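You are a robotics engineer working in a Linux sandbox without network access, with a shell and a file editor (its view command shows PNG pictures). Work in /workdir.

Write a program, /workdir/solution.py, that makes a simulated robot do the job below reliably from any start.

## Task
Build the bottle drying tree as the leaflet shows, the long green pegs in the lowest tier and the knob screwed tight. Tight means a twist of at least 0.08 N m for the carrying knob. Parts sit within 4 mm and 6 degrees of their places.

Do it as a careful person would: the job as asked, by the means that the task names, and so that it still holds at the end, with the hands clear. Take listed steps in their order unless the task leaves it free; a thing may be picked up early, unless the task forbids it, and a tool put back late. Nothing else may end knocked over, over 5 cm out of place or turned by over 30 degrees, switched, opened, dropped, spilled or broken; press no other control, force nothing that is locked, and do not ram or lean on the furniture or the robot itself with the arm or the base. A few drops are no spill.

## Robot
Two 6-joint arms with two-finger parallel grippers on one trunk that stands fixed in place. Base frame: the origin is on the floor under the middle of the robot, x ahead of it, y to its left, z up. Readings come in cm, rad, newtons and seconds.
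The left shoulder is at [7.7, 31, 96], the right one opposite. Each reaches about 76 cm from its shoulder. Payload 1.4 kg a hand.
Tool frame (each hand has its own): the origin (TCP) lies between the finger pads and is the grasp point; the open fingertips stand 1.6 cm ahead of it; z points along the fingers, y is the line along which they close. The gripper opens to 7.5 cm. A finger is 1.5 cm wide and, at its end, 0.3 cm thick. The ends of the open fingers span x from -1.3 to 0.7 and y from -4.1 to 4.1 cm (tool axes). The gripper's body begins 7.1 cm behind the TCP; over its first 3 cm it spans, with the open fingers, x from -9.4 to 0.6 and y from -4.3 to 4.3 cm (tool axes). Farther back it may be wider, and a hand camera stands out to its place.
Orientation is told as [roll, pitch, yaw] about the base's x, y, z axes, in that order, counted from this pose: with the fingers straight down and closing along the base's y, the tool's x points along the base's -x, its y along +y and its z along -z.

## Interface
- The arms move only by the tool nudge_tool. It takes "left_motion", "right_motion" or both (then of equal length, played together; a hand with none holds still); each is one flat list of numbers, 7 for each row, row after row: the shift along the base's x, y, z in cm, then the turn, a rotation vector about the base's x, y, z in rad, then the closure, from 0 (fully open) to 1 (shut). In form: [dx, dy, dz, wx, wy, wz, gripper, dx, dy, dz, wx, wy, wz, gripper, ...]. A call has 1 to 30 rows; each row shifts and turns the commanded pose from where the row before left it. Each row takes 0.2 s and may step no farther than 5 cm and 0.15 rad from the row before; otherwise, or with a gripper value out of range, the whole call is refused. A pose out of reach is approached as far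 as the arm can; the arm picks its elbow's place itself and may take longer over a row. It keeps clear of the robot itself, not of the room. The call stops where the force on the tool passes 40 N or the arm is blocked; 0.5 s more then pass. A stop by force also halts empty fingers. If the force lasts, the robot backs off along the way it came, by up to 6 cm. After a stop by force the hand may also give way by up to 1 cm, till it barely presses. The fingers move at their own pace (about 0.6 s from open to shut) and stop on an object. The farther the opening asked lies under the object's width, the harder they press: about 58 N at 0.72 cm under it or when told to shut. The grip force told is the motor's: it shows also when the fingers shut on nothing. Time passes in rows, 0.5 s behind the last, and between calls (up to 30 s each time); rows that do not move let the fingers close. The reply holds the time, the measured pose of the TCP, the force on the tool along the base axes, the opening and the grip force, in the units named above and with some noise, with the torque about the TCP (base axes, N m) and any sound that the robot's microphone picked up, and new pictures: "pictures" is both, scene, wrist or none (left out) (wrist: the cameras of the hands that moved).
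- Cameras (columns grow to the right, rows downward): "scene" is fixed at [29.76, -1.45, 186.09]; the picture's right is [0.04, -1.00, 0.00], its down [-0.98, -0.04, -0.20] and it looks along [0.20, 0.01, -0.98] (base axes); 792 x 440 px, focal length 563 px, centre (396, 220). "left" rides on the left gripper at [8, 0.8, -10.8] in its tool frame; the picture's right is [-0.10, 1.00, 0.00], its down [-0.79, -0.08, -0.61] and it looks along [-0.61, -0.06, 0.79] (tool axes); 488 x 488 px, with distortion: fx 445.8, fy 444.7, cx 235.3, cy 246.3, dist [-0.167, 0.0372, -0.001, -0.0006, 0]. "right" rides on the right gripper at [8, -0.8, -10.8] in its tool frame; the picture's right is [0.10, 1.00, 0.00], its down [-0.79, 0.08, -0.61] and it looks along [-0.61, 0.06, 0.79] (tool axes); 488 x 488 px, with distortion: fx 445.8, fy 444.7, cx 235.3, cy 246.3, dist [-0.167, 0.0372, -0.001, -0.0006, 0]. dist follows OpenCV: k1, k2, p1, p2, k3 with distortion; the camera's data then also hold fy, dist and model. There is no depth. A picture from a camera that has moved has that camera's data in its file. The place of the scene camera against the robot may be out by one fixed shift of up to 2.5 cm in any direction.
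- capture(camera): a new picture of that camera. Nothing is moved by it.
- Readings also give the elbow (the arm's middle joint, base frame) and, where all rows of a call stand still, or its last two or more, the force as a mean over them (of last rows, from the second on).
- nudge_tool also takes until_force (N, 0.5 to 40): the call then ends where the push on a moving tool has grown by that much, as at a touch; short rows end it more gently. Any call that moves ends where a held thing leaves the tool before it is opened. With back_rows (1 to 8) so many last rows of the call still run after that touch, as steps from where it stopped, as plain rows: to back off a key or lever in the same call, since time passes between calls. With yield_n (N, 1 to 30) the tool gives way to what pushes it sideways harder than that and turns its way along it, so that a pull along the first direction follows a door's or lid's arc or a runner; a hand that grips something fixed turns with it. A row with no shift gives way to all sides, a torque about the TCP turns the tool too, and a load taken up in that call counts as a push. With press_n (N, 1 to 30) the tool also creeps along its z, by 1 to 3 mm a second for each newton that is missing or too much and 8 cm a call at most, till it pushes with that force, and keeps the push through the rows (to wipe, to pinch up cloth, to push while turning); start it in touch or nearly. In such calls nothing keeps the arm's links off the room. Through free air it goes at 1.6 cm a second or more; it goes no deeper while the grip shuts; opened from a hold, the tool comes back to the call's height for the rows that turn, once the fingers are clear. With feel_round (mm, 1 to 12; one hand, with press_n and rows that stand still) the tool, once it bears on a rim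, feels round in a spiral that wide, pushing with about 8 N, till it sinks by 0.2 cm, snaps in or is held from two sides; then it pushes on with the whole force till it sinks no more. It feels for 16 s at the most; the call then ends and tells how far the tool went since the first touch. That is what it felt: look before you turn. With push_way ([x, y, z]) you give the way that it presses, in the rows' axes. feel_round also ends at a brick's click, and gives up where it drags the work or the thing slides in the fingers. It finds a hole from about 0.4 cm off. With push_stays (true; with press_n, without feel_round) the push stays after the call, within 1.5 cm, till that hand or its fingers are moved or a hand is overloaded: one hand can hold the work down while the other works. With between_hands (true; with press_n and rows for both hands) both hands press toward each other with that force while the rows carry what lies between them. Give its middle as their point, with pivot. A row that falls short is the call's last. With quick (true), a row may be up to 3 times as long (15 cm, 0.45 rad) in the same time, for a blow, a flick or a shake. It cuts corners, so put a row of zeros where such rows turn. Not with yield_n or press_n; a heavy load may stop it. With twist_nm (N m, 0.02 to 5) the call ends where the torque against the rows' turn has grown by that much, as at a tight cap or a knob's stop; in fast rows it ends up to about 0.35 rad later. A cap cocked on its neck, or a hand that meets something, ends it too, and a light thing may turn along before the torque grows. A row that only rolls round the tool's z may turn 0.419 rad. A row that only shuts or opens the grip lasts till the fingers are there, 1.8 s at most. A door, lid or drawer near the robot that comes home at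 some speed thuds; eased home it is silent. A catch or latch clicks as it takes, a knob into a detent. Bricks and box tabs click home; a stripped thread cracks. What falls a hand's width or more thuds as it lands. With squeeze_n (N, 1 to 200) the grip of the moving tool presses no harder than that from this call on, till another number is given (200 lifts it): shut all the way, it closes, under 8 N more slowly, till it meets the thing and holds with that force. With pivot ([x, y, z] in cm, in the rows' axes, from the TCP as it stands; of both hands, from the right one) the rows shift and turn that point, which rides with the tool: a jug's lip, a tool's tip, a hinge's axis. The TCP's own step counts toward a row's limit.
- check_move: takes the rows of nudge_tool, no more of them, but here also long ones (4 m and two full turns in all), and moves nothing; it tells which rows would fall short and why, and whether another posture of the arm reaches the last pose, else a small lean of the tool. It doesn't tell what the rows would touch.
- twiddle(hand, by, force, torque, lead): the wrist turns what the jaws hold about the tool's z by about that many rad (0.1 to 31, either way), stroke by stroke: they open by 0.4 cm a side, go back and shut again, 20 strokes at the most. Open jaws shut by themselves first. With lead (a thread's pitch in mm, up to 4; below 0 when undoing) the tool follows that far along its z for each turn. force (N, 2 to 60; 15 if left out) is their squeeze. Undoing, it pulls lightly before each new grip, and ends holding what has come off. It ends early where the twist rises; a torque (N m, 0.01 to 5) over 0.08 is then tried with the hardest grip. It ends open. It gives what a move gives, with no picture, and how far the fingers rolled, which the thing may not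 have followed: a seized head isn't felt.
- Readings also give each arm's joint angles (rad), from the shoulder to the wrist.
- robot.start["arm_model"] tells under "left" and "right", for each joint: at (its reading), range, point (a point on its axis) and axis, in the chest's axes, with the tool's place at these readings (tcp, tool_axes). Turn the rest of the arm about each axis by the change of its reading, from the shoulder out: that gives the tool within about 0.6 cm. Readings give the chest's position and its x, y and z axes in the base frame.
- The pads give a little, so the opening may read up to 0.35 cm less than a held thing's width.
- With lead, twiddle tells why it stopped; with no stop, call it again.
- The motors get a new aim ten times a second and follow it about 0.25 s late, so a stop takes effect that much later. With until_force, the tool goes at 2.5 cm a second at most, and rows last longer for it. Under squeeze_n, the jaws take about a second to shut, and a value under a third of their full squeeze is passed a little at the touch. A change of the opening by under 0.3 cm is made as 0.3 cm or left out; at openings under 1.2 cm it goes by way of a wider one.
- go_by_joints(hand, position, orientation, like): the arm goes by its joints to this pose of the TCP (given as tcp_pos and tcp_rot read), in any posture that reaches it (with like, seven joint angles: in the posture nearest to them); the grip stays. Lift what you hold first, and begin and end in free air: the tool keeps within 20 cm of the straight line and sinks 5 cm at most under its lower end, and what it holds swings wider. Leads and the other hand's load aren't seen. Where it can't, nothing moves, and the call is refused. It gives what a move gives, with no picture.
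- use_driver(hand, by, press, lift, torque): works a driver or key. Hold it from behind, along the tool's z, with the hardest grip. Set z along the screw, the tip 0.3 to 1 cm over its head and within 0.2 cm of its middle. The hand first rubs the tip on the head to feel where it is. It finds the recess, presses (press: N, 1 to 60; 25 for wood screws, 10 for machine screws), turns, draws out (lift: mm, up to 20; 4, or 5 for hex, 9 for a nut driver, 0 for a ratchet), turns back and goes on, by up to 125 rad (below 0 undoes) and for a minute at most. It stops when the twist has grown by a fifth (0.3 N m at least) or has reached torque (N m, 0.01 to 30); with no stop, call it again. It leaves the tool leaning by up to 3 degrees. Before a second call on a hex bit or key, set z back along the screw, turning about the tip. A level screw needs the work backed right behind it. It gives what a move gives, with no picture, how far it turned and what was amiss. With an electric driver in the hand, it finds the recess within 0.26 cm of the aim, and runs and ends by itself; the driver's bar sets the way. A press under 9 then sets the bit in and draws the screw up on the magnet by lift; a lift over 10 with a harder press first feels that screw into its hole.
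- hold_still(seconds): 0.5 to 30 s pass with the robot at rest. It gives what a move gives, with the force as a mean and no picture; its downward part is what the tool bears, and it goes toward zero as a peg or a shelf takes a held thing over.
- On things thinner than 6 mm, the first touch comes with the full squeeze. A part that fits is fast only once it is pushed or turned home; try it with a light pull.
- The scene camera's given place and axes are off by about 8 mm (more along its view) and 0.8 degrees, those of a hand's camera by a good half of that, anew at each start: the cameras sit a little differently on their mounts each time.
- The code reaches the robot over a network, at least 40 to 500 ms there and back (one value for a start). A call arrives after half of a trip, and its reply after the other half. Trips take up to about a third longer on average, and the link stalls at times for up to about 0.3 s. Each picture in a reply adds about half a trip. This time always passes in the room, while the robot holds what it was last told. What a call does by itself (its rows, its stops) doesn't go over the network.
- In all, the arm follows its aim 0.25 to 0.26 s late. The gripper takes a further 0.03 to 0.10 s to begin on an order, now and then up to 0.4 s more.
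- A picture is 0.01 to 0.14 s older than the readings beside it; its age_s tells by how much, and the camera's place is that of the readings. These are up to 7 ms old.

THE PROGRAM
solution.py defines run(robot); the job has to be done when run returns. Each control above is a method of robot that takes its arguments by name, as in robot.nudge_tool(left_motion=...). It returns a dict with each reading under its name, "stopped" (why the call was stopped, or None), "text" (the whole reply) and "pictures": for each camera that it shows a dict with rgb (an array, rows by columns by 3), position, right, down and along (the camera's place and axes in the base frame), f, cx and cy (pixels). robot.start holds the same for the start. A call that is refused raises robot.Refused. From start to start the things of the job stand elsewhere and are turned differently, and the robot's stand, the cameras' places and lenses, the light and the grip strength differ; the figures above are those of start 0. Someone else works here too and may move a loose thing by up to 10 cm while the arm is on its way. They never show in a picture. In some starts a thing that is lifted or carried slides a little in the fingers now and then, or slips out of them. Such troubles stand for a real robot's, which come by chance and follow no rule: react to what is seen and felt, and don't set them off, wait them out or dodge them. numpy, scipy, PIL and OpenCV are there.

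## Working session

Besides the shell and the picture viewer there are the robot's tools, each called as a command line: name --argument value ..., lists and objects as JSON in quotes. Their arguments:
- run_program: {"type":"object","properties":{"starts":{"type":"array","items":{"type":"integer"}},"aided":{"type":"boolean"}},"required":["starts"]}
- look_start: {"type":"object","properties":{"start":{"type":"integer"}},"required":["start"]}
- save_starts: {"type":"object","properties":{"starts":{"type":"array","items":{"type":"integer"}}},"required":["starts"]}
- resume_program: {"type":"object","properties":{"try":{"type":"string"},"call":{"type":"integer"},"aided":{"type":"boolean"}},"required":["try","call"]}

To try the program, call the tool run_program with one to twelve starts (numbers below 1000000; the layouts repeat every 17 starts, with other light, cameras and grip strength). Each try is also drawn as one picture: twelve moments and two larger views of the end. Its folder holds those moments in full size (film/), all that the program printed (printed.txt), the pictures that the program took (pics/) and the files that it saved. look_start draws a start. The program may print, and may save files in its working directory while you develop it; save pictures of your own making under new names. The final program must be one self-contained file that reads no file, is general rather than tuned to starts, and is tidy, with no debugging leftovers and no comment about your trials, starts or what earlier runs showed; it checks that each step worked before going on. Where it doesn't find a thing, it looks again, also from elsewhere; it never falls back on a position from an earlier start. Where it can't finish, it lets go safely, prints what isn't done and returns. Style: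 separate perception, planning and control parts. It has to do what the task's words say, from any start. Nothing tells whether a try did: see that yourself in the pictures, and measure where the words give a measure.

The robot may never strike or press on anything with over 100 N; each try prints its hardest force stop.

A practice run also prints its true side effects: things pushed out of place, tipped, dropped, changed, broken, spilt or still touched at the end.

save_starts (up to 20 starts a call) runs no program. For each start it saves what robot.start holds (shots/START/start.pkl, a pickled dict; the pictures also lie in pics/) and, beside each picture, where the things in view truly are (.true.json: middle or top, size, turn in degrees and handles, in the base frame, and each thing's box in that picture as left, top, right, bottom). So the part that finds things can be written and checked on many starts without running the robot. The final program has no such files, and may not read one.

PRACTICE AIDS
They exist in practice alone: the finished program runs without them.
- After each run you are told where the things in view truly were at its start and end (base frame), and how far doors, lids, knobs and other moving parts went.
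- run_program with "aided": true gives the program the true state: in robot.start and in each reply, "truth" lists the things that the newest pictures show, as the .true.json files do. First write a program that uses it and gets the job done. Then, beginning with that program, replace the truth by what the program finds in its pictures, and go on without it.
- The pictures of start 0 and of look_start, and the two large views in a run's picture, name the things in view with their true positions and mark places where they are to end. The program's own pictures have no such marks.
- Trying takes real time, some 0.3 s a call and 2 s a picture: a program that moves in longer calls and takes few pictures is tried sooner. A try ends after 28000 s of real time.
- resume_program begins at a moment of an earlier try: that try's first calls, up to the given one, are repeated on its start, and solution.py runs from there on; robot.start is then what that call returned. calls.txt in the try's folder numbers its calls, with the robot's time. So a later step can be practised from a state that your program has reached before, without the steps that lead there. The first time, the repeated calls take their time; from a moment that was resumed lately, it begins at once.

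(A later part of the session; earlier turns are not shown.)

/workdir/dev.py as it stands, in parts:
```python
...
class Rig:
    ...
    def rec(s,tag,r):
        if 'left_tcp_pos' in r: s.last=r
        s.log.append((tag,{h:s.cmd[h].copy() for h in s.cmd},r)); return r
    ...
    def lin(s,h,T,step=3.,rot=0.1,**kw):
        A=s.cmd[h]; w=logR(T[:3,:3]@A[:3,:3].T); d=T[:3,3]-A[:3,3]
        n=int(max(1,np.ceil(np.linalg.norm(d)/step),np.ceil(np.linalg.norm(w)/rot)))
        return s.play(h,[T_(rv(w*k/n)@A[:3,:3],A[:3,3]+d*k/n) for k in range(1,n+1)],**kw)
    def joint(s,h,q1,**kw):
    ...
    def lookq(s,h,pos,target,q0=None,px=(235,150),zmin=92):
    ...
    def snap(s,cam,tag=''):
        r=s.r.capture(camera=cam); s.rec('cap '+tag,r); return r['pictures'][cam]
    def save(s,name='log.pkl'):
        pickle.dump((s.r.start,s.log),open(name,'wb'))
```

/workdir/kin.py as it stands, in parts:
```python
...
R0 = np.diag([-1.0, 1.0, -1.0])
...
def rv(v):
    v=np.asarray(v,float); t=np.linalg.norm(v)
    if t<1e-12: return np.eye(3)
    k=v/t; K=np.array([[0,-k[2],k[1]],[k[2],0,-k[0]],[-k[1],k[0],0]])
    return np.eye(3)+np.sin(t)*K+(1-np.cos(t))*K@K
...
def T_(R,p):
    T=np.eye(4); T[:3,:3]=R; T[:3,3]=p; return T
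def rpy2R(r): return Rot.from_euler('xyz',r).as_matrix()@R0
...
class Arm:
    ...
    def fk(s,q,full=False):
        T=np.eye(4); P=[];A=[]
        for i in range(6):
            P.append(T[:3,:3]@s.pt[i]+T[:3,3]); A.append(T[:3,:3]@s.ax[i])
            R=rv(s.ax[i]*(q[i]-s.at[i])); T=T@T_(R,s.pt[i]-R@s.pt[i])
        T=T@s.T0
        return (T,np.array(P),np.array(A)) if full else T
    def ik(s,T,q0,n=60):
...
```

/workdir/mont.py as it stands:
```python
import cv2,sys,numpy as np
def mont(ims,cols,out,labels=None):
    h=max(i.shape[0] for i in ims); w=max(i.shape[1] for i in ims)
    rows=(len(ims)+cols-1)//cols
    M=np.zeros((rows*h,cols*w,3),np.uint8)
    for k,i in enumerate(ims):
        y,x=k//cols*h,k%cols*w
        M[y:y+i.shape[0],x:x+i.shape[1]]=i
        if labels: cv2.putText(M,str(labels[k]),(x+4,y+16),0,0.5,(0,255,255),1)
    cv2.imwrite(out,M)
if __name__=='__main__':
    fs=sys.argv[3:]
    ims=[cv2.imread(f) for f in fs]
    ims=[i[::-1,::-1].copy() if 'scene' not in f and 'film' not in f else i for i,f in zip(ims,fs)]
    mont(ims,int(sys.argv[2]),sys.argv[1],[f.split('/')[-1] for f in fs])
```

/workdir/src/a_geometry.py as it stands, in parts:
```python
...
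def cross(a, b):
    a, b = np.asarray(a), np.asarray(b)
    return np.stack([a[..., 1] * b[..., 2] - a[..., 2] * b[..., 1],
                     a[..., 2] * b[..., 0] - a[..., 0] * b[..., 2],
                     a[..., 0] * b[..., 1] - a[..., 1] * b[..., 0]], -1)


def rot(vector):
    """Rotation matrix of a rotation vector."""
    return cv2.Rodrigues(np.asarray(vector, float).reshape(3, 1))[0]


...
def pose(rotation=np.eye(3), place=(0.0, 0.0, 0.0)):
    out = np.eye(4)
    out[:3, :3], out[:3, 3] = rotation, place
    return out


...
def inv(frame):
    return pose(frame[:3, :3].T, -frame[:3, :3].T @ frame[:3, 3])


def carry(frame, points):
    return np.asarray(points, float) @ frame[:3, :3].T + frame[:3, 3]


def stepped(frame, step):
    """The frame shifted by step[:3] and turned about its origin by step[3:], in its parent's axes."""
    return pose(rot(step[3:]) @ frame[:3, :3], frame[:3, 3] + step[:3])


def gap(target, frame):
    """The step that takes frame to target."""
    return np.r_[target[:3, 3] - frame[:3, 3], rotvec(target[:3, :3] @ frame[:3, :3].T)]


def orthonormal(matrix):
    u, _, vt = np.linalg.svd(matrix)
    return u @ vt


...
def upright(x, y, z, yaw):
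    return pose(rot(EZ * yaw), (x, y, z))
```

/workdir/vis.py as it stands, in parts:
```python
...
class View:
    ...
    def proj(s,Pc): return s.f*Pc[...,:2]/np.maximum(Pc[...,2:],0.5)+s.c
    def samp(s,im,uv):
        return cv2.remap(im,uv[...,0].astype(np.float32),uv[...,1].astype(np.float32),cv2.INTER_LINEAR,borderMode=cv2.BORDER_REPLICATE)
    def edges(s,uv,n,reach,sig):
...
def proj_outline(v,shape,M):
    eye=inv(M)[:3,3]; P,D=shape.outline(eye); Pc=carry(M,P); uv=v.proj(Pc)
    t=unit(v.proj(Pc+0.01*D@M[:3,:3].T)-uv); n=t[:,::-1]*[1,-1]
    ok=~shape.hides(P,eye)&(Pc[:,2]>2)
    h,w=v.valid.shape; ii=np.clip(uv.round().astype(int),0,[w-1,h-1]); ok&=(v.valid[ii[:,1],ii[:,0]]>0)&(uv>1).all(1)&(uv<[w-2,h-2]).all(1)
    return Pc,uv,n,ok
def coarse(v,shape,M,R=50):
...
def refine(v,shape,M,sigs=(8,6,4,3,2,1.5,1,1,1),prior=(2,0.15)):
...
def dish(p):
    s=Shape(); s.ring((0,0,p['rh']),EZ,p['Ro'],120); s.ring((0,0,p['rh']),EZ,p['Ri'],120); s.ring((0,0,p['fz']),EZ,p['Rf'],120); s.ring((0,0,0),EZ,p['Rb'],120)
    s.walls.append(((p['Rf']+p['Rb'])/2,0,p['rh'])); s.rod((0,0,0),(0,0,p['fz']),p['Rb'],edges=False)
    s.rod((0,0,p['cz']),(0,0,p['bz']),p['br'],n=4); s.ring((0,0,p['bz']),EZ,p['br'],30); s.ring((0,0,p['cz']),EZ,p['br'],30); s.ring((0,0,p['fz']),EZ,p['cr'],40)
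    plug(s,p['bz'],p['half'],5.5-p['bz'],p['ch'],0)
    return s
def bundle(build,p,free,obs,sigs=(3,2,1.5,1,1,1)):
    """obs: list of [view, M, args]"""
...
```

```bash
cd /workdir; cat >> vis.py <<'EOF'
PT=dict(H=7.5,R=1.9,mr=4.29,mz=3.59,tilt=0.698,ro=0.95,ri=0.615,half=1.0,ch=0.25,sr=0.54)
PD=dict(rh=2.817,Ro=12.2,Ri=11.844,Rf=11.255,Rb=11.65,fz=0.71,cz=1.79,bz=3.5,br=2.07,cr=3.42,half=1.,ch=0.25)
def info(v,shape,M):
    Pc,uv,n,ok=proj_outline(v,shape,M); Pc,uv,n=Pc[ok],uv[ok],n[ok]
    d,st=v.edges(uv,n,3,1); g=np.c_[n,-(n*Pc[:,:2]).sum(1)/Pc[:,2]]*v.f/Pc[:,2:]
    Jm=np.c_[g,cross(Pc-M[:3,3],g)]; w=np.minimum(st/10,1)/(1+(d/0.6)**2)
    return Jm.T@(Jm*w[:,None])
EOF
cat > t2.py <<'EOF'
from vis import *
import pickle,kin
for run,D in (('004_start4',upright(44.1,.5,74,np.radians(-174))),('004_start11',upright(48.7,2.3,74,np.radians(1)))):
    st,log=pickle.load(open(f'runs/{run}/log.pkl','rb')); out=[]; sh=dish(PD); obs=[]
    for i,(t,c,r) in enumerate(log):
        if t.startswith('cap pose') or t.startswith('cap j'):
            h=list(r['pictures'])[0]; v=View(r['pictures'][h]); M0=inv(v.T)@D
            M=coarse(v,sh,M0,70); M,a,b=refine(v,sh,M,sigs=(10,8,6,4,3,2,1.5,1,1,1,1),prior=(1,0.05))
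            out.append(dict(i=i,tag=t,h=h,M=M,Tc=v.T,a=a,b=b,H=info(v,sh,M),D=D))
            if a>0.75: obs.append([v,M,()])
    print(np.round([o['a'] for o in out],2))
    bundle(dish,dict(PD),[k for k in PD if k!='Ro'],obs[::2],sigs=(1.5,1,1))
    pickle.dump(out,open(f'runs/{run}/fits.pkl','wb'))
    for t,c,r in log:
        if 'pictures' in r:
            for p in r['pictures'].values(): p.pop('rgb')
        r.pop('truth',0)
    pickle.dump((st,log),open(f'runs/{run}/lite.pkl','wb'))
print(log[4][0],log[4][2].keys()); print(log[5][0],log[5][2].keys(), log[5][2]['text'])
EOF
time python3 t2.py
```

```text
[0.88 0.76 0.89 0.78 0.87 0.88 0.89 0.88 0.89 0.88 0.89 0.88 0.88 0.88 0.88 0.88 0.87 0.8  0.79 0.82 0.85 0.87 0.74 0.87 0.81 0.89 0.86 0.87 0.84 0.83 0.86 0.84 0.82
 0.84 0.82 0.78 0.89 0.79 0.82 0.83 0.81 0.87 0.84 0.84 0.85 0.86 0.87 0.86 0.89 0.86 0.88 0.86 0.88 0.89 0.88 0.81 0.81 0.79 0.81 0.84 0.76 0.37 0.75 0.77 0.82 0.89
 0.84 0.79 0.74 0.84 0.85 0.88 0.8  0.36 0.79 0.85]
rh=2.828(0.003) Ri=11.842(0.001) Rf=11.258(0.002) Rb=11.696(0.002) fz=0.711(0.005) cz=1.787(0.006) bz=3.523(0.004) br=2.063(0.001) cr=3.405(0.002) half=1.007(0.001) ch=0.222(0.002) med 0.14057726948397925
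[0.78 0.76 0.84 0.88 0.78 0.79 0.77 0.79 0.79 0.79 0.8  0.79 0.8  0.78 0.79 0.81 0.8  0.84 0.86 0.82 0.72 0.78 0.87 0.89 0.88 0.83 0.76 0.78 0.76 0.77 0.78 0.73 0.79
 0.78 0.8  0.79 0.82 0.79 0.79 0.75 0.8  0.77 0.8  0.78 0.78 0.79 0.78 0.79 0.79 0.77 0.8  0.79 0.76 0.78 0.77 0.74 0.72 0.73 0.73 0.86 0.77 0.74 0.82 0.82 0.83 0.85
 0.76 0.81 0.79 0.79 0.75 0.82 0.72 0.84 0.78 0.84]
rh=2.834(0.003) Ri=11.841(0.001) Rf=11.255(0.002) Rb=11.630(0.003) fz=0.735(0.005) cz=1.816(0.006) bz=3.520(0.004) br=2.067(0.001) cr=3.392(0.002) half=1.006(0.001) ch=0.228(0.002) med 0.1669971591018935
hold dict_keys(['stopped', 'text', 'time_s', 'left_tcp_pos', 'left_tcp_rot', 'left_force', 'left_mean force', 'left_ft_torque', 'left_grip_width', 'left_grip_force', 'left_joint angles', 'left_elbow', 'right_tcp_pos', 'right_tcp_rot', 'right_force', 'right_mean force', 'right_ft_torque', 'right_grip_width', 'right_grip_force', 'right_joint angles', 'right_elbow', 'chest position', 'chest axes', 'pictures'])
cap pose dict_keys(['stopped', 'text', 'taken', 'pictures']) taken
real	0m52.541s
user	0m52.284s
sys	0m1.538s
```

```bash
cd /workdir; cat > t3.py <<'EOF'
from vis import *
import pickle,kin,dev,sys
def torques(a,q):
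    T,P,A=a.fk(q,True)
    cs=[(1,(P[1]+P[2])/2,1.3),(2,(P[2]+P[3])/2,0.9),(3,(P[3]+P[4])/2,0.45),(4,P[5],0.35),(5,carry(T,(-4.0,0,-9)),0.75)]
    return np.array([sum(np.cross(c-P[j],[0,0,-9.81*m])@A[j] for k,c,m in cs if k>=j) for j in range(6)])/100
def load(run,h):
    st,log=pickle.load(open(f'runs/{run}/lite.pkl','rb')); F=[o for o in pickle.load(open(f'runs/{run}/fits.pkl','rb')) if o['h']==h and o['a']>0.65]
    a=kin.Arm(st,h); Xs=[]
    for o in F:
        r=log[o['i']-1][2]; o['q']=np.array(r[h+'_joint angles'])[kin.J]; Xs.append(inv(a.fk(o['q']))@o['Tc'])
    X=np.mean(Xs,0); X[:3,:3]=orthonormal(X[:3,:3])
    for o in F:
        o['q'],_=a.ik(o['Tc']@inv(X),o['q']); qc,_=a.ik(log[o['i']][1][h],o['q']); o['e']=qc-o['q']; o['tau']=torques(a,o['q'])
        o['L']=np.linalg.cholesky(np.linalg.inv(np.linalg.inv(o['H'])*1.0+np.diag([0.02**2]*3+[0.001**2]*3))).T
    return a,X,F
def fit(a,X,F,feat,nf):
    def res(x,raw=False):
        R=[]
        for o in F:
            q=o['q']+x[:6]+feat(o,x[15:]); C=a.fk(q)@X@pose(rot(x[9:12]),x[6:9]); Dd=stepped(o['D'],np.r_[x[12:14],0,0,0,x[14]])
            e=gap(o['M'],inv(C)@Dd); R.append(e if raw else o['L']@e)
        return np.array(R) if raw else np.r_[np.ravel(R),x[12:14]/0.05,x[14]/0.005,x[9:12]/0.008,x[6:9]/0.4,x[15:]/0.1]
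    r=least_squares(res,np.zeros(15+nf),loss='soft_l1',f_scale=3); return r.x,res(r.x,True)
if __name__=='__main__':
  for run in ('004_start4','004_start11'):
    for h in ('left','right'):
        a,X,F=load(run,h); print(run,h,'X',X[:3,3])
        for name,feat,nf in [('off',lambda o,x:0,0),('flex',lambda o,x:x*o['tau'],6),('flex+sg',lambda o,x:x[:6]*o['tau']+x[6:]*np.tanh(o['tau']/0.05),12),('flex+sg+dir',lambda o,x:x[:6]*o['tau']+x[6:12]*np.tanh(o['tau']/0.05)+x[12:]*o['e'],18)]:
            x,R=fit(a,X,F,feat,nf); print('  ',name,'rms',np.sqrt((R**2).mean(0))*[10,10,10,57,57,57]); 
            if nf in(6,18): print('       off',x[:6],'cam',x[6:12],'\n       ',x[15:])
EOF
time python3 t3.py
```

```text
004_start4 left X [  7.988   0.82  -10.799]
   off rms [0.534 1.076 0.423 0.307 0.244 0.272]
   flex rms [0.491 1.016 0.414 0.218 0.268 0.309]
       off [ 0.004 -0.009 -0.055 -0.021 -0.004 -0.036] cam [-0.125 -0.269 -0.76  -0.004  0.003  0.003] 
        [-0.     0.001  0.011 -0.002  0.002 -0.346]
   flex+sg rms [0.524 0.934 0.392 0.225 0.34  0.375]
   flex+sg+dir rms [0.296 0.552 0.302 0.204 0.297 0.336]
       off [ 0.004 -0.016 -0.044  0.024 -0.003 -0.037] cam [-0.129 -0.27  -0.776 -0.004  0.003  0.003] 
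        [-0.     0.001  0.01  -0.003 -0.004 -0.003 -0.     0.    -0.    -0.046  0.002 -0.026 -0.531 -0.071 -0.034 -0.046 -0.029 -0.085]
004_start4 right X [  7.996  -0.787 -10.745]
   off rms [0.833 1.097 0.69  0.264 0.63  0.699]
   flex rms [0.78  1.091 0.652 0.296 0.621 0.692]
       off [-0.031  0.003 -0.015  0.114 -0.024  0.002] cam [ 0.052 -0.616  0.511  0.001 -0.    -0.   ] 
        [-0.     0.     0.002  0.007 -0.003 -0.085]
   flex+sg rms [0.755 1.04  0.617 0.292 0.612 0.669]
   flex+sg+dir rms [0.549 0.425 0.352 0.263 0.653 0.693]
       off [-0.03   0.005 -0.021  0.088 -0.024  0.004] cam [ 0.061 -0.517  0.377  0.002 -0.    -0.001] 
        [-0.     0.     0.004  0.003 -0.012 -0.    -0.     0.    -0.     0.022  0.002 -0.004 -0.6   -0.126 -0.033 -0.01  -0.11  -0.145]
004_start11 left X [  7.968   0.793 -10.74 ]
   off rms [0.787 0.743 0.483 0.133 0.245 0.169]
   flex rms [0.74  0.778 0.391 0.137 0.241 0.212]
       off [ 0.016 -0.032  0.012 -0.04   0.023 -0.   ] cam [-0.106  0.257  0.084  0.004 -0.001 -0.   ] 
        [0.    0.002 0.002 0.002 0.009 0.152]
   flex+sg rms [0.716 0.746 0.326 0.143 0.234 0.217]
   flex+sg+dir rms [0.437 0.413 0.264 0.119 0.258 0.195]
       off [ 0.013 -0.019  0.002 -0.038  0.022 -0.003] cam [-0.104  0.228  0.108  0.003 -0.001 -0.   ] 
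        [-0.     0.001  0.002  0.003  0.004 -0.001  0.    -0.     0.     0.001  0.001 -0.004 -0.346 -0.028 -0.016 -0.033 -0.03  -0.104]
004_start11 right X [  7.966  -0.772 -10.699]
   off rms [0.73  0.841 0.47  0.222 0.294 0.346]
   flex rms [0.759 0.798 0.39  0.239 0.297 0.371]
       off [-0.005 -0.006  0.022  0.02   0.003 -0.057] cam [ 0.205  0.338  0.716 -0.011 -0.008 -0.008] 
        [-0.     0.001 -0.004  0.009  0.     0.178]
   flex+sg rms [0.622 0.794 0.345 0.237 0.29  0.387]
   flex+sg+dir rms [0.291 0.508 0.319 0.222 0.287 0.352]
       off [-0.003 -0.005  0.006 -0.059  0.004 -0.055] cam [ 0.189  0.327  0.675 -0.011 -0.007 -0.007] 
        [ 0.     0.001 -0.001  0.008 -0.008  0.003  0.    -0.    -0.     0.08   0.002  0.005 -0.411 -0.063 -0.028 -0.035 -0.021 -0.001]
real	0m54.170s
user	0m54.282s
sys	0m0.040s
```

```bash
cd /workdir; cat > t4.py <<'EOF'
from t3 import *
for run,h in (('004_start4','left'),('004_start11','right')):
    st,log=pickle.load(open(f'runs/{run}/lite.pkl','rb')); a=kin.Arm(st,h); k=0
    print(run,h)
    E=[]
    for i,(t,c,r) in enumerate(log):
        if t=='small' and abs(c[h]-log[i-1][1][h]).max()>0:
            q=np.array(r[h+'_joint angles'])[kin.J]; qc,_=a.ik(c[h],q)
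            if k==0: c0=c[h][:3,3];q0=qc
            if k<16 or 32<=k<42: print(np.round(c[h][:3,3]-c0,1),np.round(np.array(r[h+'_tcp_pos'])-c0,2),np.round(1000*(qc-q0)),np.round(1000*(qc-q)),r[h+'_force'])
            k+=1
        if t=='hold' and abs(c[h]-log[i-2][1][h]).max()>0:
            q=np.array(r[h+'_joint angles'])[kin.J]; qc,_=a.ik(c[h],q); qp,_=a.ik(log[i-2][1][h],q)
            q1=np.array(log[i-1][2][h+'_joint angles'])[kin.J]
            E.append(np.r_[np.sign(qc-qp)*(abs(qc-qp)>0.1),1000*(qc-q),torques(a,q),1000*(q-q1)])
    E=np.array(E)
    for j in range(6):
        m=E[:,j]!=0; A=np.c_[E[m,j],np.ones(m.sum()),E[m,12+j],E[m,j]*abs(E[m,12+j])]; x=np.linalg.lstsq(A[:,:4 if j in(1,2,3) else 2],E[m,6+j],rcond=None)[0]
        print(j,x,'rms',np.std(A[:,:len(x)]@x-E[m,6+j]),'tau',E[:,12+j].min().round(2),E[:,12+j].max().round(2),'creep',np.abs(E[m,18+j]).mean().round(1))
EOF
python3 t4.py
```

```text
004_start4 left
[0. 0. 0.] [-0.14 -0.08  0.27] [0. 0. 0. 0. 0. 0.] [ -0.  16. -17.  12.   6. -13.] [-2.7, 0.3, -0.7]
[0.2 0.  0. ] [ 0.13 -0.13  0.25] [ -1.   8. -11.   4.  -0.  -1.] [  0.  16. -15.  14.   6. -14.] [-3.6, 0.7, -0.9]
[0.4 0.  0. ] [ 0.32 -0.16  0.23] [ -2.  15. -23.   9.  -0.  -2.] [ -1.  17. -17.  17.   6. -14.] [-2.3, -0.5, -0.6]
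[0.6 0.  0. ] [ 0.52 -0.16  0.22] [ -3.  23. -34.  13.  -0.  -4.] [ -2.  15. -19.  18.   6. -15.] [-2.8, -0.5, -0.5]
[0.8 0.  0. ] [ 0.71 -0.18  0.21] [ -4.  31. -46.  17.  -0.  -5.] [ -2.  16. -18.  19.   6. -17.] [-2.1, -0.1, 0.2]
[1. 0. 0.] [ 0.9  -0.14  0.15] [ -5.  39. -57.  22.  -0.  -6.] [ -3.  14. -17.  17.   6. -14.] [-2.7, -0.1, -0.6]
[1.2 0.  0. ] [ 1.09 -0.21  0.27] [ -6.  46. -69.  26.  -0.  -7.] [ -4.  18. -19.  15.   6. -15.] [-2.6, 0.3, 0.0]
[1.4 0.  0. ] [ 1.27 -0.24  0.3 ] [ -7.  54. -81.  31.  -0.  -8.] [ -5.  17. -18.  17.   6. -16.] [-2.7, 0.2, 0.1]
[1.2 0.  0. ] [ 1.27 -0.22  0.32] [ -6.  46. -69.  26.  -0.  -7.] [ -2.  11.  -7.  14.   6. -13.] [1.2, -0.1, 1.6]
[1. 0. 0.] [ 1.26 -0.21  0.31] [ -5.  39. -57.  22.  -0.  -6.] [ -1.   3.   4.  10.   6. -12.] [0.9, -0.3, 1.1]
[0.8 0.  0. ] [ 0.95 -0.16  0.04] [ -4.  31. -46.  17.  -0.  -5.] [ -2.  -5.   3.   5.   6. -11.] [3.5, 0.1, -0.9]
[0.6 0.  0. ] [ 0.66 -0.15 -0.21] [ -3.  23. -34.  13.  -0.  -4.] [ -1. -11.   2.   1.   6.  -9.] [2.7, -0.9, -0.6]
[0.4 0.  0. ] [ 0.39 -0.11 -0.33] [ -2.  15. -23.   9.  -0.  -2.] [ -1. -15.   4.  -4.   6.  -8.] [2.7, 0.3, 0.5]
[0.2 0.  0. ] [ 0.04 -0.06 -0.29] [ -1.   8. -11.   4.  -0.  -1.] [  0. -12.  -1.  -7.   6.  -7.] [3.1, 0.9, 0.0]
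[0. 0. 0.] [-0.14 -0.07 -0.3 ] [ 0.  0. -0.  0.  0. -0.] [ -0. -13.   2.  -7.   6.  -6.] [2.9, -0.5, -0.2]
[-0.2  0.   0. ] [-0.32 -0.04 -0.28] [ 1. -8. 11. -4.  0.  1.] [  1. -13.   3.  -8.   6.  -4.] [2.4, 0.4, 0.8]
[-0.2  0.   0.2] [-0.43  0.17 -0.26] [ 1. -9.  5.  3.  0.  1.] [  4. -10. -10.  -2.   6.   6.] [0.9, 0.4, -0.7]
[-0.2  0.   0.4] [-0.43  0.17 -0.23] [  1. -11.  -0.  11.   0.   1.] [  4.  -9. -15.   5.   6.   6.] [-0.1, 1.1, -2.0]
[-0.2  0.   0.6] [-0.28  0.1  -0.07] [  1. -12.  -6.  18.   0.   1.] [  4. -11. -14.  11.   6.   6.] [-0.1, 0.3, -1.1]
[-0.2  0.   0.8] [-0.31  0.09  0.02] [  1. -14. -12.  25.   0.   1.] [  4. -12. -18.  16.   6.   4.] [0.4, 0.7, -1.0]
[-0.2  0.   1. ] [-0.3   0.07  0.13] [  1. -15. -18.  33.   0.   1.] [  3. -14. -19.  17.   6.   3.] [0.2, 0.1, -1.3]
[-0.2  0.   1.2] [-0.25  0.04  0.38] [  1. -16. -25.  40.   0.   1.] [  3. -15. -16.  15.   6.   3.] [0.5, -0.9, -1.1]
[-0.2  0.   1.4] [-0.31  0.06  0.62] [  1. -18. -31.  48.   0.   1.] [  3. -13. -17.  14.   6.   3.] [-0.3, 0.2, -1.4]
[-0.2  0.   1.6] [-0.27  0.04  0.81] [  1. -19. -37.  55.   0.   1.] [  3. -14. -16.  15.   6.   3.] [0.0, 0.1, -1.9]
[-0.2  0.   1.4] [-0.24  0.05  0.8 ] [  1. -18. -31.  48.   0.   1.] [  3. -13. -10.   9.   6.   3.] [1.3, -0.6, -1.6]
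[-0.2  0.   1.2] [-0.24  0.05  0.8 ] [  1. -16. -25.  40.   0.   1.] [  3. -12.  -4.   1.   6.   3.] [1.9, 0.3, 0.3]
0 [ 2.627 -1.166] rms 1.8065239922374647 tau 0.0 0.0 creep 0.4
1 [ 6.057  3.006 -0.381  0.773] rms 2.407160676172373 tau 6.29 9.78 creep 0.4
2 [-31.461  20.81   -5.379   7.719] rms 5.659480100197099 tau 4.95 5.57 creep 0.2
3 [ 4.625  1.326  8.578 14.682] rms 2.483139749960092 tau 0.12 0.76 creep 0.6
4 [10.923 -0.772] rms 2.249573539798349 tau -0.2 0.44 creep 0.8
5 [ 8.536 -2.068] rms 2.543865911934627 tau -0.02 0.01 creep 1.0
004_start11 right
[0. 0. 0.] [-0.2  -0.06  0.33] [0. 0. 0. 0. 0. 0.] [  4.  14. -10.   4.  11.  -6.] [-2.2, -0.1, -1.2]
[0.2 0.  0. ] [-0.15 -0.05  0.17] [-2.  7. -9.  3. -1. -2.] [  2.  16. -19.   7.  10.  -6.] [-3.3, -1.3, -1.5]
[0.4 0.  0. ] [0.14 0.05 0.21] [ -4.  14. -19.   6.  -2.  -4.] [  1.  15. -15.  10.   9.  -6.] [-1.9, -0.7, -1.4]
[0.6 0.  0. ] [0.35 0.05 0.14] [ -6.  21. -29.   9.  -3.  -6.] [ -1.  12. -15.   9.   8.  -6.] [-3.5, -0.5, -0.6]
[0.8 0.  0. ] [0.59 0.04 0.14] [ -8.  29. -38.  13.  -3.  -8.] [  1.  14. -16.  12.   7.  -4.] [-1.6, 0.0, -0.7]
[1. 0. 0.] [0.79 0.13 0.19] [-10.  36. -48.  16.  -4.  -9.] [ -1.  12. -15.  13.   7.  -6.] [-3.4, -0.2, -0.6]
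[1.2 0.  0. ] [ 1.05 -0.01  0.21] [-11.  43. -58.  19.  -5. -11.] [ -0.  12. -13.   9.   6.  -4.] [-2.6, -0.5, -0.5]
[1.4 0.  0. ] [1.16 0.07 0.24] [-13.  50. -68.  23.  -6. -13.] [ -2.  16. -16.  11.   5.  -6.] [-3.2, -1.2, -0.2]
[1.2 0.  0. ] [1.16 0.07 0.25] [-11.  43. -58.  19.  -5. -11.] [-0.  8. -6.  7.  6. -4.] [-1.4, -0.7, -1.0]
[1. 0. 0.] [1.14 0.09 0.27] [-10.  36. -48.  16.  -4.  -9.] [ 2.  1.  4.  4.  7. -2.] [0.0, 0.5, -0.7]
[0.8 0.  0. ] [1.02 0.1  0.15] [ -8.  29. -38.  13.  -3.  -8.] [ 3. -4.  8.  1.  7. -0.] [1.0, 0.8, 1.1]
[0.6 0.  0. ] [ 0.74 -0.01 -0.23] [ -6.  21. -29.   9.  -3.  -6.] [  5. -11.   6.  -3.   8.   1.] [1.8, 0.9, 0.0]
[0.4 0.  0. ] [ 0.5   0.04 -0.37] [ -4.  14. -19.   6.  -2.  -4.] [  3. -16.   9.  -6.   9.   1.] [3.7, 0.9, -0.2]
[0.2 0.  0. ] [ 0.27 -0.03 -0.37] [-2.  7. -9.  3. -1. -2.] [  4. -15.   8.  -9.  10.   3.] [3.7, 0.4, 0.3]
[0. 0. 0.] [ 0.03 -0.09 -0.36] [-0.  0. -0.  0. -0. -0.] [  6. -15.   9. -10.  11.   5.] [2.9, 0.0, -0.7]
[-0.2  0.   0. ] [-0.17 -0.04 -0.4 ] [ 2. -7.  9. -3.  1.  2.] [  5. -17.   9. -10.  12.   5.] [2.8, 1.7, 0.3]
[-0.2  0.   0.2] [-0.04  0.18 -0.34] [ 2. -9.  3.  5.  1.  2.] [ -2. -16.   5.   4.  -2.  -7.] [1.6, 0.7, -1.5]
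[-0.2  0.   0.4] [-0.08  0.16 -0.35] [  2. -10.  -3.  12.   1.   2.] [ -2. -18.  -2.  11.  -2.  -7.] [0.4, 0.6, -1.2]
[-0.2  0.   0.6] [-0.18  0.15 -0.25] [  2. -11.  -9.  20.   1.   2.] [ -4. -16.  -8.  13.  -2.  -7.] [2.2, 1.1, -0.6]
[-0.2  0.   0.8] [-0.29  0.06 -0.23] [  2. -13. -16.  28.   1.   2.] [ -2. -17. -14.  12.  -2.  -5.] [-1.3, 0.0, -2.4]
[-0.2  0.   1. ] [-0.36  0.06 -0.15] [  2. -14. -22.  35.   1.   2.] [ -2. -14. -19.  18.  -2.  -7.] [1.0, 0.1, -1.4]
[-0.2  0.   1.2] [-0.25  0.06  0.14] [  2. -15. -29.  43.   1.   2.] [ -2. -18. -13.  14.  -2.  -5.] [-1.4, -0.3, -2.1]
[-0.2  0.   1.4] [-0.31 -0.    0.28] [  2. -16. -35.  51.   1.   2.] [ -2. -16. -18.  15.  -2.  -5.] [0.6, -0.2, -0.8]
[-0.2  0.   1.6] [-0.32  0.02  0.41] [  2. -17. -42.  58.   1.   2.] [ -2. -17. -19.  16.  -2.  -5.] [0.0, 0.3, -1.4]
[-0.2  0.   1.4] [-0.32  0.01  0.42] [  2. -16. -35.  51.   1.   2.] [ -2. -16. -13.   9.  -2.  -5.] [0.8, 0.0, -1.2]
[-0.2  0.   1.2] [-0.32  0.04  0.4 ] [  2. -15. -29.  43.   1.   2.] [ -2. -15.  -6.   1.  -2.  -5.] [0.4, 1.0, 0.4]
0 [2.545 0.199] rms 2.0350617094129926 tau 0.0 0.0 creep 0.7
1 [ 54.329 -24.674   3.254  -5.073] rms 4.724304272155938 tau 6.97 10.62 creep 0.7
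2 [-91.681 -65.059  11.24   18.036] rms 6.622907856822015 tau 5.03 5.73 creep 1.2
3 [  0.907  11.969 -18.563   9.723] rms 5.414898894006263 tau 0.13 0.92 creep 1.0
4 [10.763 -0.752] rms 2.7519717517410225 tau -0.25 0.44 creep 0.8
5 [5.9   1.998] rms 2.7330844304045065 tau -0.02 0.01 creep 0.7
```

```bash
cd /workdir; cat > t5.py <<'EOF'
from t3 import *
from mont import mont
for run in ('004_start4','004_start11'):
  for h in ('left','right'):
    st,log=pickle.load(open(f'runs/{run}/lite.pkl','rb')); a=kin.Arm(st,h); E=[];Tq=[]
    for i,(t,c,r) in enumerate(log):
        if t=='hold':
            q=np.array(r[h+'_joint angles'])[kin.J]; qc,_=a.ik(c[h],q); T,P,A=a.fk(q,True)
            Jm=np.vstack([np.cross(A,T[:3,3]-P).T/100,A.T]); E.append(qc-q); Tq.append(-Jm.T@np.r_[r[h+'_mean force'],r[h+'_ft_torque']])
    E=np.array(E);Tq=np.array(Tq)
    print(run,h,[ (np.polyfit(E[:,j],Tq[:,j],1).round(2).tolist(),np.corrcoef(E[:,j],Tq[:,j])[0,1].round(2).item()) for j in range(6)])
st,log=pickle.load(open('runs/004_start11/log.pkl','rb'))
ims=[]
for i,(t,c,r) in enumerate(log):
    if t=='cap grip':
        h=list(r['pictures'])[0]; print(h,log[i-1][2][h+'_grip_width'],log[i-1][2][h+'_grip_force'])
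        if h=='right': ims.append((255*(View(r['pictures'][h]).rgb[::-1,::-1,::-1]/255.)**0.55).astype(np.uint8)[:360])
mont(ims,3,'v/a.png')
EOF
python3 t5.py
```

```text
004_start4 left [([23.26, -0.0], 0.36), ([-3.66, -0.06], -0.21), ([47.1, 0.28], 0.78), ([-10.35, 0.05], -0.28), ([1.62, 0.01], 0.21), ([5.91, -0.0], 0.59)]
004_start4 right [([8.47, -0.02], 0.26), ([-6.51, 0.0], -0.38), ([58.94, 0.21], 0.86), ([-34.27, 0.11], -0.69), ([1.38, 0.01], 0.18), ([1.32, -0.01], 0.14)]
004_start11 left [([2.64, -0.02], 0.1), ([-10.59, -0.01], -0.54), ([37.79, 0.17], 0.68), ([-14.52, 0.09], -0.3), ([-3.04, 0.01], -0.35), ([0.43, -0.01], 0.05)]
004_start11 right [([15.25, -0.01], 0.23), ([-7.6, -0.05], -0.37), ([51.74, 0.17], 0.73), ([-22.46, 0.05], -0.47), ([2.75, 0.0], 0.34), ([2.04, -0.01], 0.18)]
left 6.0 0.2
left 4.5 0.0
left 3.0 0.1
left 1.5 0.1
left 0.0 45.2
left 7.5 0.2
right 6.0 0.0
right 4.5 0.1
right 3.0 0.0
right 1.5 0.1
right 0.0 44.5
right 7.47 0.1
```

View /workdir/v/a.png

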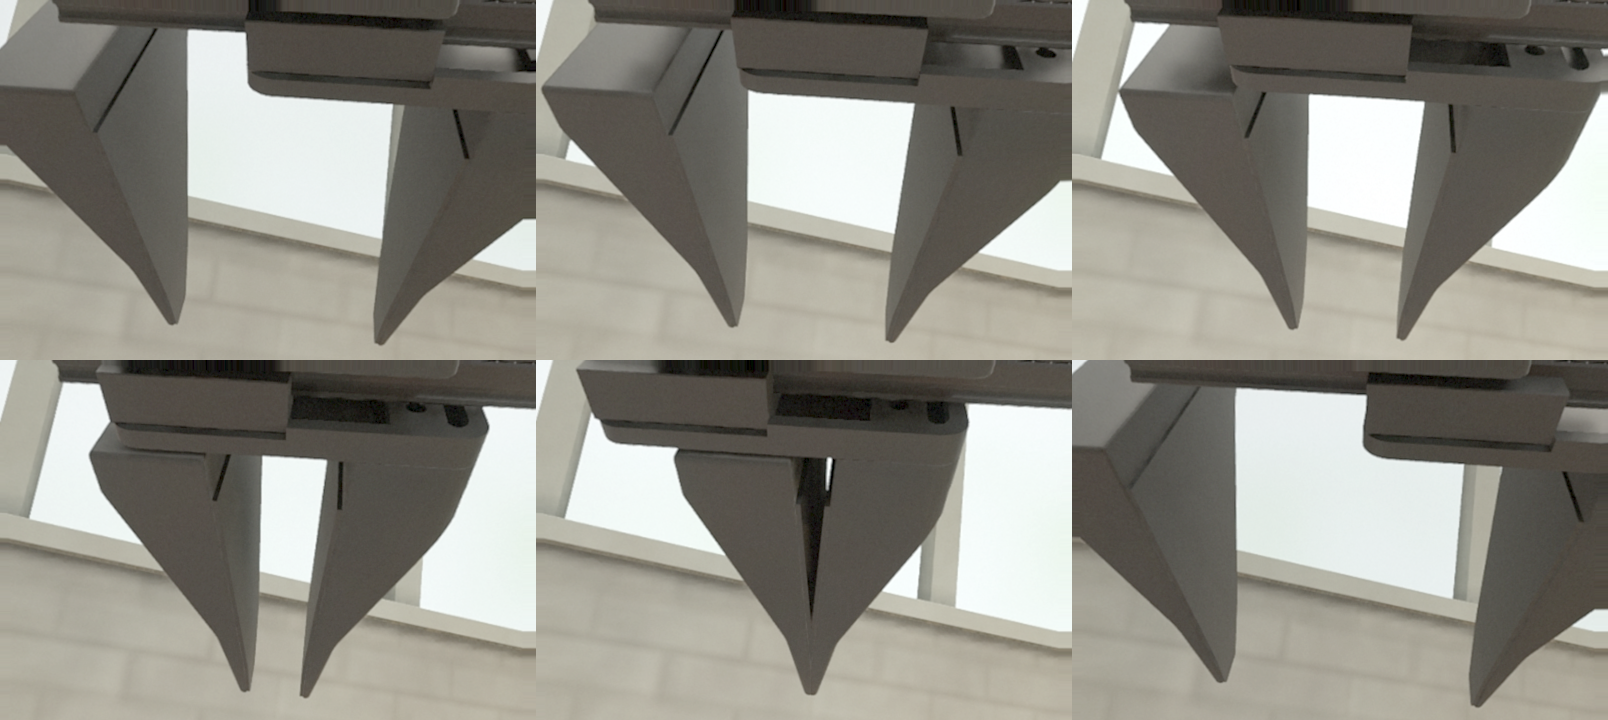

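```bash
cd /workdir; cat > t6.py <<'EOF'
from t3 import *
C={}
for run in ('004_start4','004_start11'):
  for h in ('left','right'):
    a,X,F=load(run,h); x,R=fit(a,X,F,lambda o,x:0,0); C[run[9:],h]=(x[:6],X@pose(rot(x[9:12]),x[6:9]),X); print(run,h,x[:12])
    st,log=pickle.load(open(f'runs/{run}/lite.pkl','rb')); A_=[];b=[]
    for i,(t,c,r) in enumerate(log):
        if t=='hold':
            q=np.array(r[h+'_joint angles'])[kin.J]; qc,_=a.ik(c[h],q); T,P,A=a.fk(q,True)
            Jm=np.vstack([np.cross(A,T[:3,3]-P).T/100,A.T]); A_.append((-np.linalg.inv(Jm.T)*(qc-q))[:3]); b.append(r[h+'_mean force'])
    A_=np.vstack(A_);b=np.ravel(b); k=np.linalg.lstsq(A_,b,rcond=None)[0]; print('   K',k,np.std(A_@k-b),np.std(b))
pickle.dump(C,open('cal.pkl','wb'))
EOF
python3 t6.py
cat > solution.py <<'EOF'
import sys,os
sys.path.insert(0,'/workdir')
from dev import *
C=pickle.load(open('/workdir/cal.pkl','rb'))
def run(robot):
    g=Rig(robot); S='11'
    D=np.array([t for t in robot.start['truth'] if t['name']=='drip dish'][0]['centre'])
    park=np.array([-0.7,0.0,1.5,1.3,1.57,0])
    def go(h,T,mode='lin',**kw):
        a=g.arm[h]; q,e=a.ik(T,g.q(h)); assert e<0.1,e
        q=q-C[S,h][0]
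        return g.joint(h,q,**kw) if mode=='joint' else g.lin(h,a.fk(q),**kw)
    for h in ('left','right'): g.joint(h,park)
    g.joint('left',g.lookq('left',(34,27,108),(36,-6,106),zmin=95))
    for yaw in (0,0.8,1.57,2.3,-0.7):
        go('right',T_(rpy2R([0,0,yaw]),(36,-6,97)),'joint'); g.rec('hold',robot.hold_still(seconds=0.5)); g.snap('left','hand'); g.snap('scene','hand')
    g.joint('right',park)
    h='left'
    R=rpy2R([0,0,-0.6])@rv([0,-0.0,0]); R=rv([0,0,-0.6])@rv([0,-0.5,0])@R0
    p=D+np.array([-8,0,0]); p[2]=90
    go(h,T_(R,p),'joint',g=1.0); p[2]=77.2; go(h,T_(R,p),step=2); g.snap('scene')
    for k in range(10):
        p[0]-=1; r=go(h,T_(R,p),step=0.5); print(k,r['left_tcp_pos'],r['left_force'],g.cmd[h][:3,3])
    g.snap('scene'); p[0]+=2; p[2]=90; go(h,T_(R,p)); g.joint(h,park)
    g.save()
EOF
```

```text
004_start4 left [ 0.001 -0.001  0.005 -0.023 -0.007 -0.036 -0.21  -0.305 -0.834 -0.007  0.004  0.004]
   K [23.925 24.514  7.899  1.689 12.052  5.619] 0.4282592596046144 0.8173504154751737
004_start4 right [-0.029 -0.002  0.011  0.111 -0.025 -0.001  0.058 -0.534  0.407  0.001  0.    -0.   ]
   K [15.119 25.685 13.973  0.74  -6.699 -0.511] 0.3612397362268036 1.0146201142415092
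004_start11 left [ 0.011 -0.001 -0.001 -0.034  0.023 -0.001 -0.122  0.227  0.07   0.002 -0.001 -0.   ]
   K [-5.518 27.619  3.96   3.618 44.695 -2.497] 0.5099366653184162 0.8759487359759497
004_start11 right [-0.004  0.001  0.002  0.022  0.003 -0.058  0.202  0.36   0.634 -0.012 -0.008 -0.008]
   K [ 8.165 27.349  9.192  5.77   1.418 -2.068] 0.4777195617820959 0.9369626088804908
```

run_program --starts '[11]' --aided true

```text
start 11: the program ran to its end; ended at 60 s after 40 calls; force stops 0; side effects: none; picture: runs/005_start11/film.png
truly, at the start (base frame, cm): drip dish middle [48.7, 2.3, 76.7], turned 1.0 degrees; tree tier middle [67.5, 23.6, 78.7], turned -88.0 degrees; long bottle peg middle [53.6, -33.5, 81.3], turned -97.0 degrees; long bottle peg middle [54.2, -28.9, 81.3], turned -97.0 degrees; long bottle peg middle [44.7, 32.3, 81.3], turned -89.0 degrees; long bottle peg middle [44.9, 27.7, 81.3], turned -89.0 degrees; tree tier middle [56.1, 39.8, 78.7], turned 18.0 degrees; short bottle peg middle [48.8, -32.9, 79.5], turned -97.0 degrees; short bottle peg middle [49.4, -28.3, 79.5], turned -97.0 degrees; short bottle peg middle [49.9, -23.8, 79.5], turned -97.0 degrees; short bottle peg middle [54.7, -24.3, 79.5], turned -97.0 degrees; top tier middle [61.2, -45.8, 78.4], turned -9.0 degrees; short bottle peg middle [40.2, 22.9, 79.5], turned -89.0 degrees; short bottle peg middle [40.1, 27.5, 79.5], turned -89.0 degrees; short bottle peg middle [39.9, 32.1, 79.5], turned -89.0 degrees; short bottle peg middle [45.0, 23.1, 79.5], turned -89.0 degrees
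truly, at the end (base frame, cm): drip dish middle [42.5, 2.2, 76.7], turned 2.0 degrees; tree tier middle [67.5, 23.6, 78.7], turned -88.0 degrees; long bottle peg middle [53.6, -33.5, 81.3], turned -97.0 degrees; long bottle peg middle [54.2, -28.9, 81.3], turned -97.0 degrees; long bottle peg middle [44.7, 32.3, 81.3], turned -89.0 degrees; long bottle peg middle [44.9, 27.7, 81.3], turned -89.0 degrees; tree tier middle [56.1, 39.8, 78.7], turned 18.0 degrees; short bottle peg middle [48.8, -32.9, 79.5], turned -97.0 degrees; short bottle peg middle [49.4, -28.3, 79.5], turned -97.0 degrees; short bottle peg middle [49.9, -23.8, 79.5], turned -97.0 degrees; short bottle peg middle [54.7, -24.3, 79.5], turned -97.0 degrees; top tier middle [61.2, -45.8, 78.4], turned -9.0 degrees; short bottle peg middle [40.2, 22.9, 79.5], turned -89.0 degrees; short bottle peg middle [40.1, 27.5, 79.5], turned -89.0 degrees; short bottle peg middle [39.9, 32.1, 79.5], turned -89.0 degrees; short bottle peg middle [45.0, 23.1, 79.5], turned -89.0 degrees
0 [39.07, 3.11, 76.61] [1.8, -1.5, -0.8] [39.111  2.888 76.908]
1 [38.07, 3.16, 76.34] [2.5, -2.0, -1.1] [38.116  2.892 76.908]
2 [37.64, 3.02, 76.64] [1.8, 0.0, -1.1] [37.12   2.896 76.908]
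3 [36.82, 2.87, 76.79] [3.5, -0.9, -0.3] [36.125  2.901 76.907]
4 [35.97, 2.81, 76.88] [3.4, -0.6, -0.5] [35.131  2.906 76.907]
5 [34.99, 2.83, 77.01] [2.8, -1.4, -0.5] [34.137  2.911 76.907]
6 [33.93, 2.69, 77.09] [3.5, -0.2, -0.3] [33.144  2.917 76.907]
7 [33.11, 2.65, 77.14] [2.7, -1.5, 2.6] [32.151  2.924 76.907]
8 [32.13, 2.53, 77.2] [4.2, -1.4, 0.7] [31.159  2.931 76.907]
9 [31.27, 2.46, 77.27] [3.9, -1.8, 0.0] [30.168  2.939 76.907]
```

```bash
cd /workdir; cat > t7.py <<'EOF'
from t3 import *
from mont import mont
C=pickle.load(open('cal.pkl','rb'))
st,log=pickle.load(open('runs/005_start11/log.pkl','rb')); A={h:kin.Arm(st,h) for h in('left','right')}
ims=[];out=[]
for i,(t,c,r) in enumerate(log):
    if t=='cap hand' and 'left' in r['pictures']:
        v=View(r['pictures']['left']); s=log[i-1][2]
        T={h:A[h].fk(np.array(s[h+'_joint angles'])[kin.J]+C['11',h][0]) for h in A}
        M=inv(T['left']@C['11','left'][1])@T['right']; out.append((v,M))
        im=(255*(v.rgb[:,:,::-1]/255.)**0.55).astype(np.uint8)
        for p in [(0,3.75,1.6),(0,-3.75,1.6),(0,0,0),C['11','right'][1][:3,3],(-9.4,4.3,-7.1),(-9.4,-4.3,-7.1),(.6,4.3,-7.1),(.6,-4.3,-7.1),(-4.4,0,-13.1),(-4.4,0,-16.6)]:
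            cv2.circle(im,tuple(v.proj(carry(M,p)).round().astype(int)),2,(0,255,0),-1)
        ims.append(im[::-1,::-1].copy())
mont(ims,3,'v/a.png'); pickle.dump(out,open('handviews.pkl','wb'))
EOF
python3 t7.py
```

```text
(no output)
```

View /workdir/v/a.png

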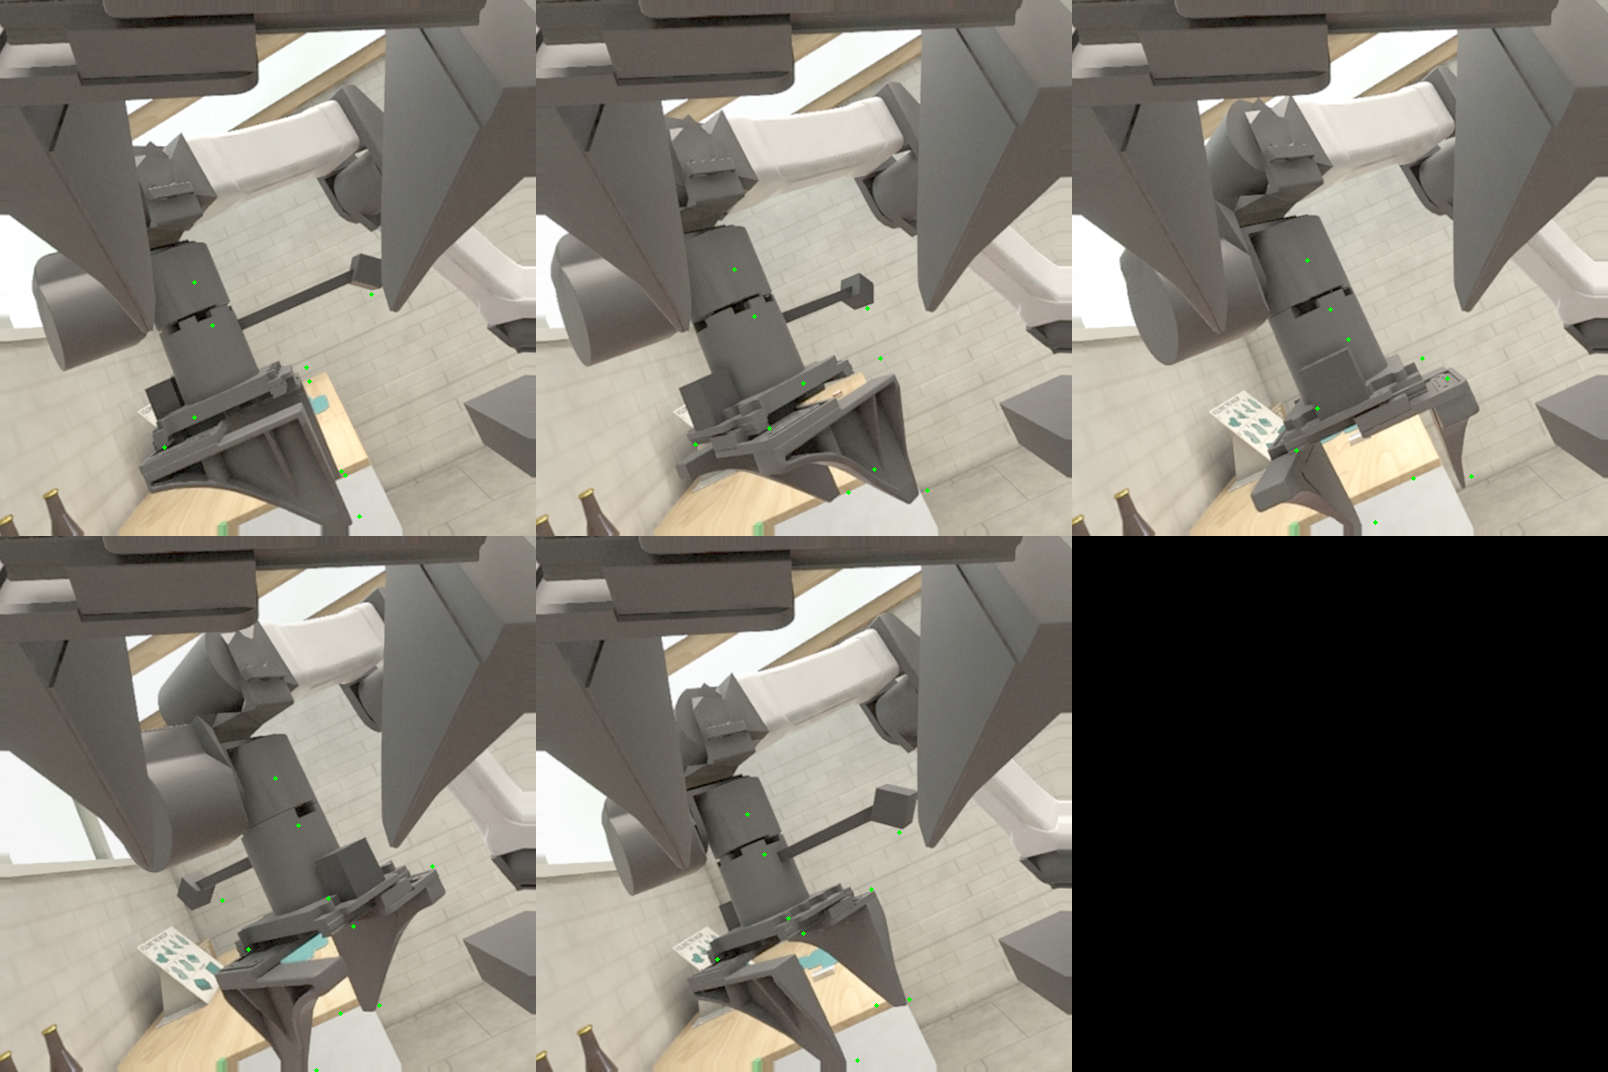

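```bash
cd /workdir; cat > t8.py <<'EOF'
from vis import *
import pickle
from mont import mont
H=pickle.load(open('handviews.pkl','rb'))
def rect(v,M,f,xr,yr,k=26):
    xs=np.arange(xr[0],xr[1],1/k); ys=np.arange(yr[0],yr[1],1/k); Xg,Yg=np.meshgrid(xs,ys)
    uv=v.proj(carry(M,f(Xg,Yg))); im=v.samp((255*(v.rgb[:,:,::-1]/255.)**0.5).astype(np.uint8),uv)
    for x in range(int(xr[0]),int(xr[1])+1):
        for y in range(int(yr[0]),int(yr[1])+1):
            p=(int((x-xr[0])*k),int((y-yr[0])*k)); cv2.circle(im,p,2 if x%5==0 and y%5==0 else 1,(0,0,255) if x==0 or y==0 else (0,255,0),-1)
    return im
def fix(v,M,pts,px):
    r=least_squares(lambda x:np.r_[(v.proj(carry(stepped(M,x),pts))-px).ravel(),x[:3]/0.3,x[3:]/0.01],np.zeros(6)); return stepped(M,r.x)
ims=[]
off=np.array([0.6,0,0])
for i,yy in ((0,0),(0,4.5),(4,-4.5)):
    v,M=H[i]; print(inv(M)[:3,3]); ims.append(rect(v,M,lambda a,b:np.stack([a,0*a+yy,b],-1),(-14,12),(-22,4)))
for i,xx in ((2,-1),):
    v,M=H[i]; print(inv(M)[:3,3]); ims.append(rect(v,M,lambda a,b:np.stack([0*a+xx,a,b],-1),(-13,13),(-22,4)))
mont(ims,2,'v/a.png')
EOF
python3 t8.py
```

```text
[  1.202  33.122 -10.925]
[  1.202  33.122 -10.925]
[ 21.955  24.667 -10.988]
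[-33.003   2.018 -12.006]
```

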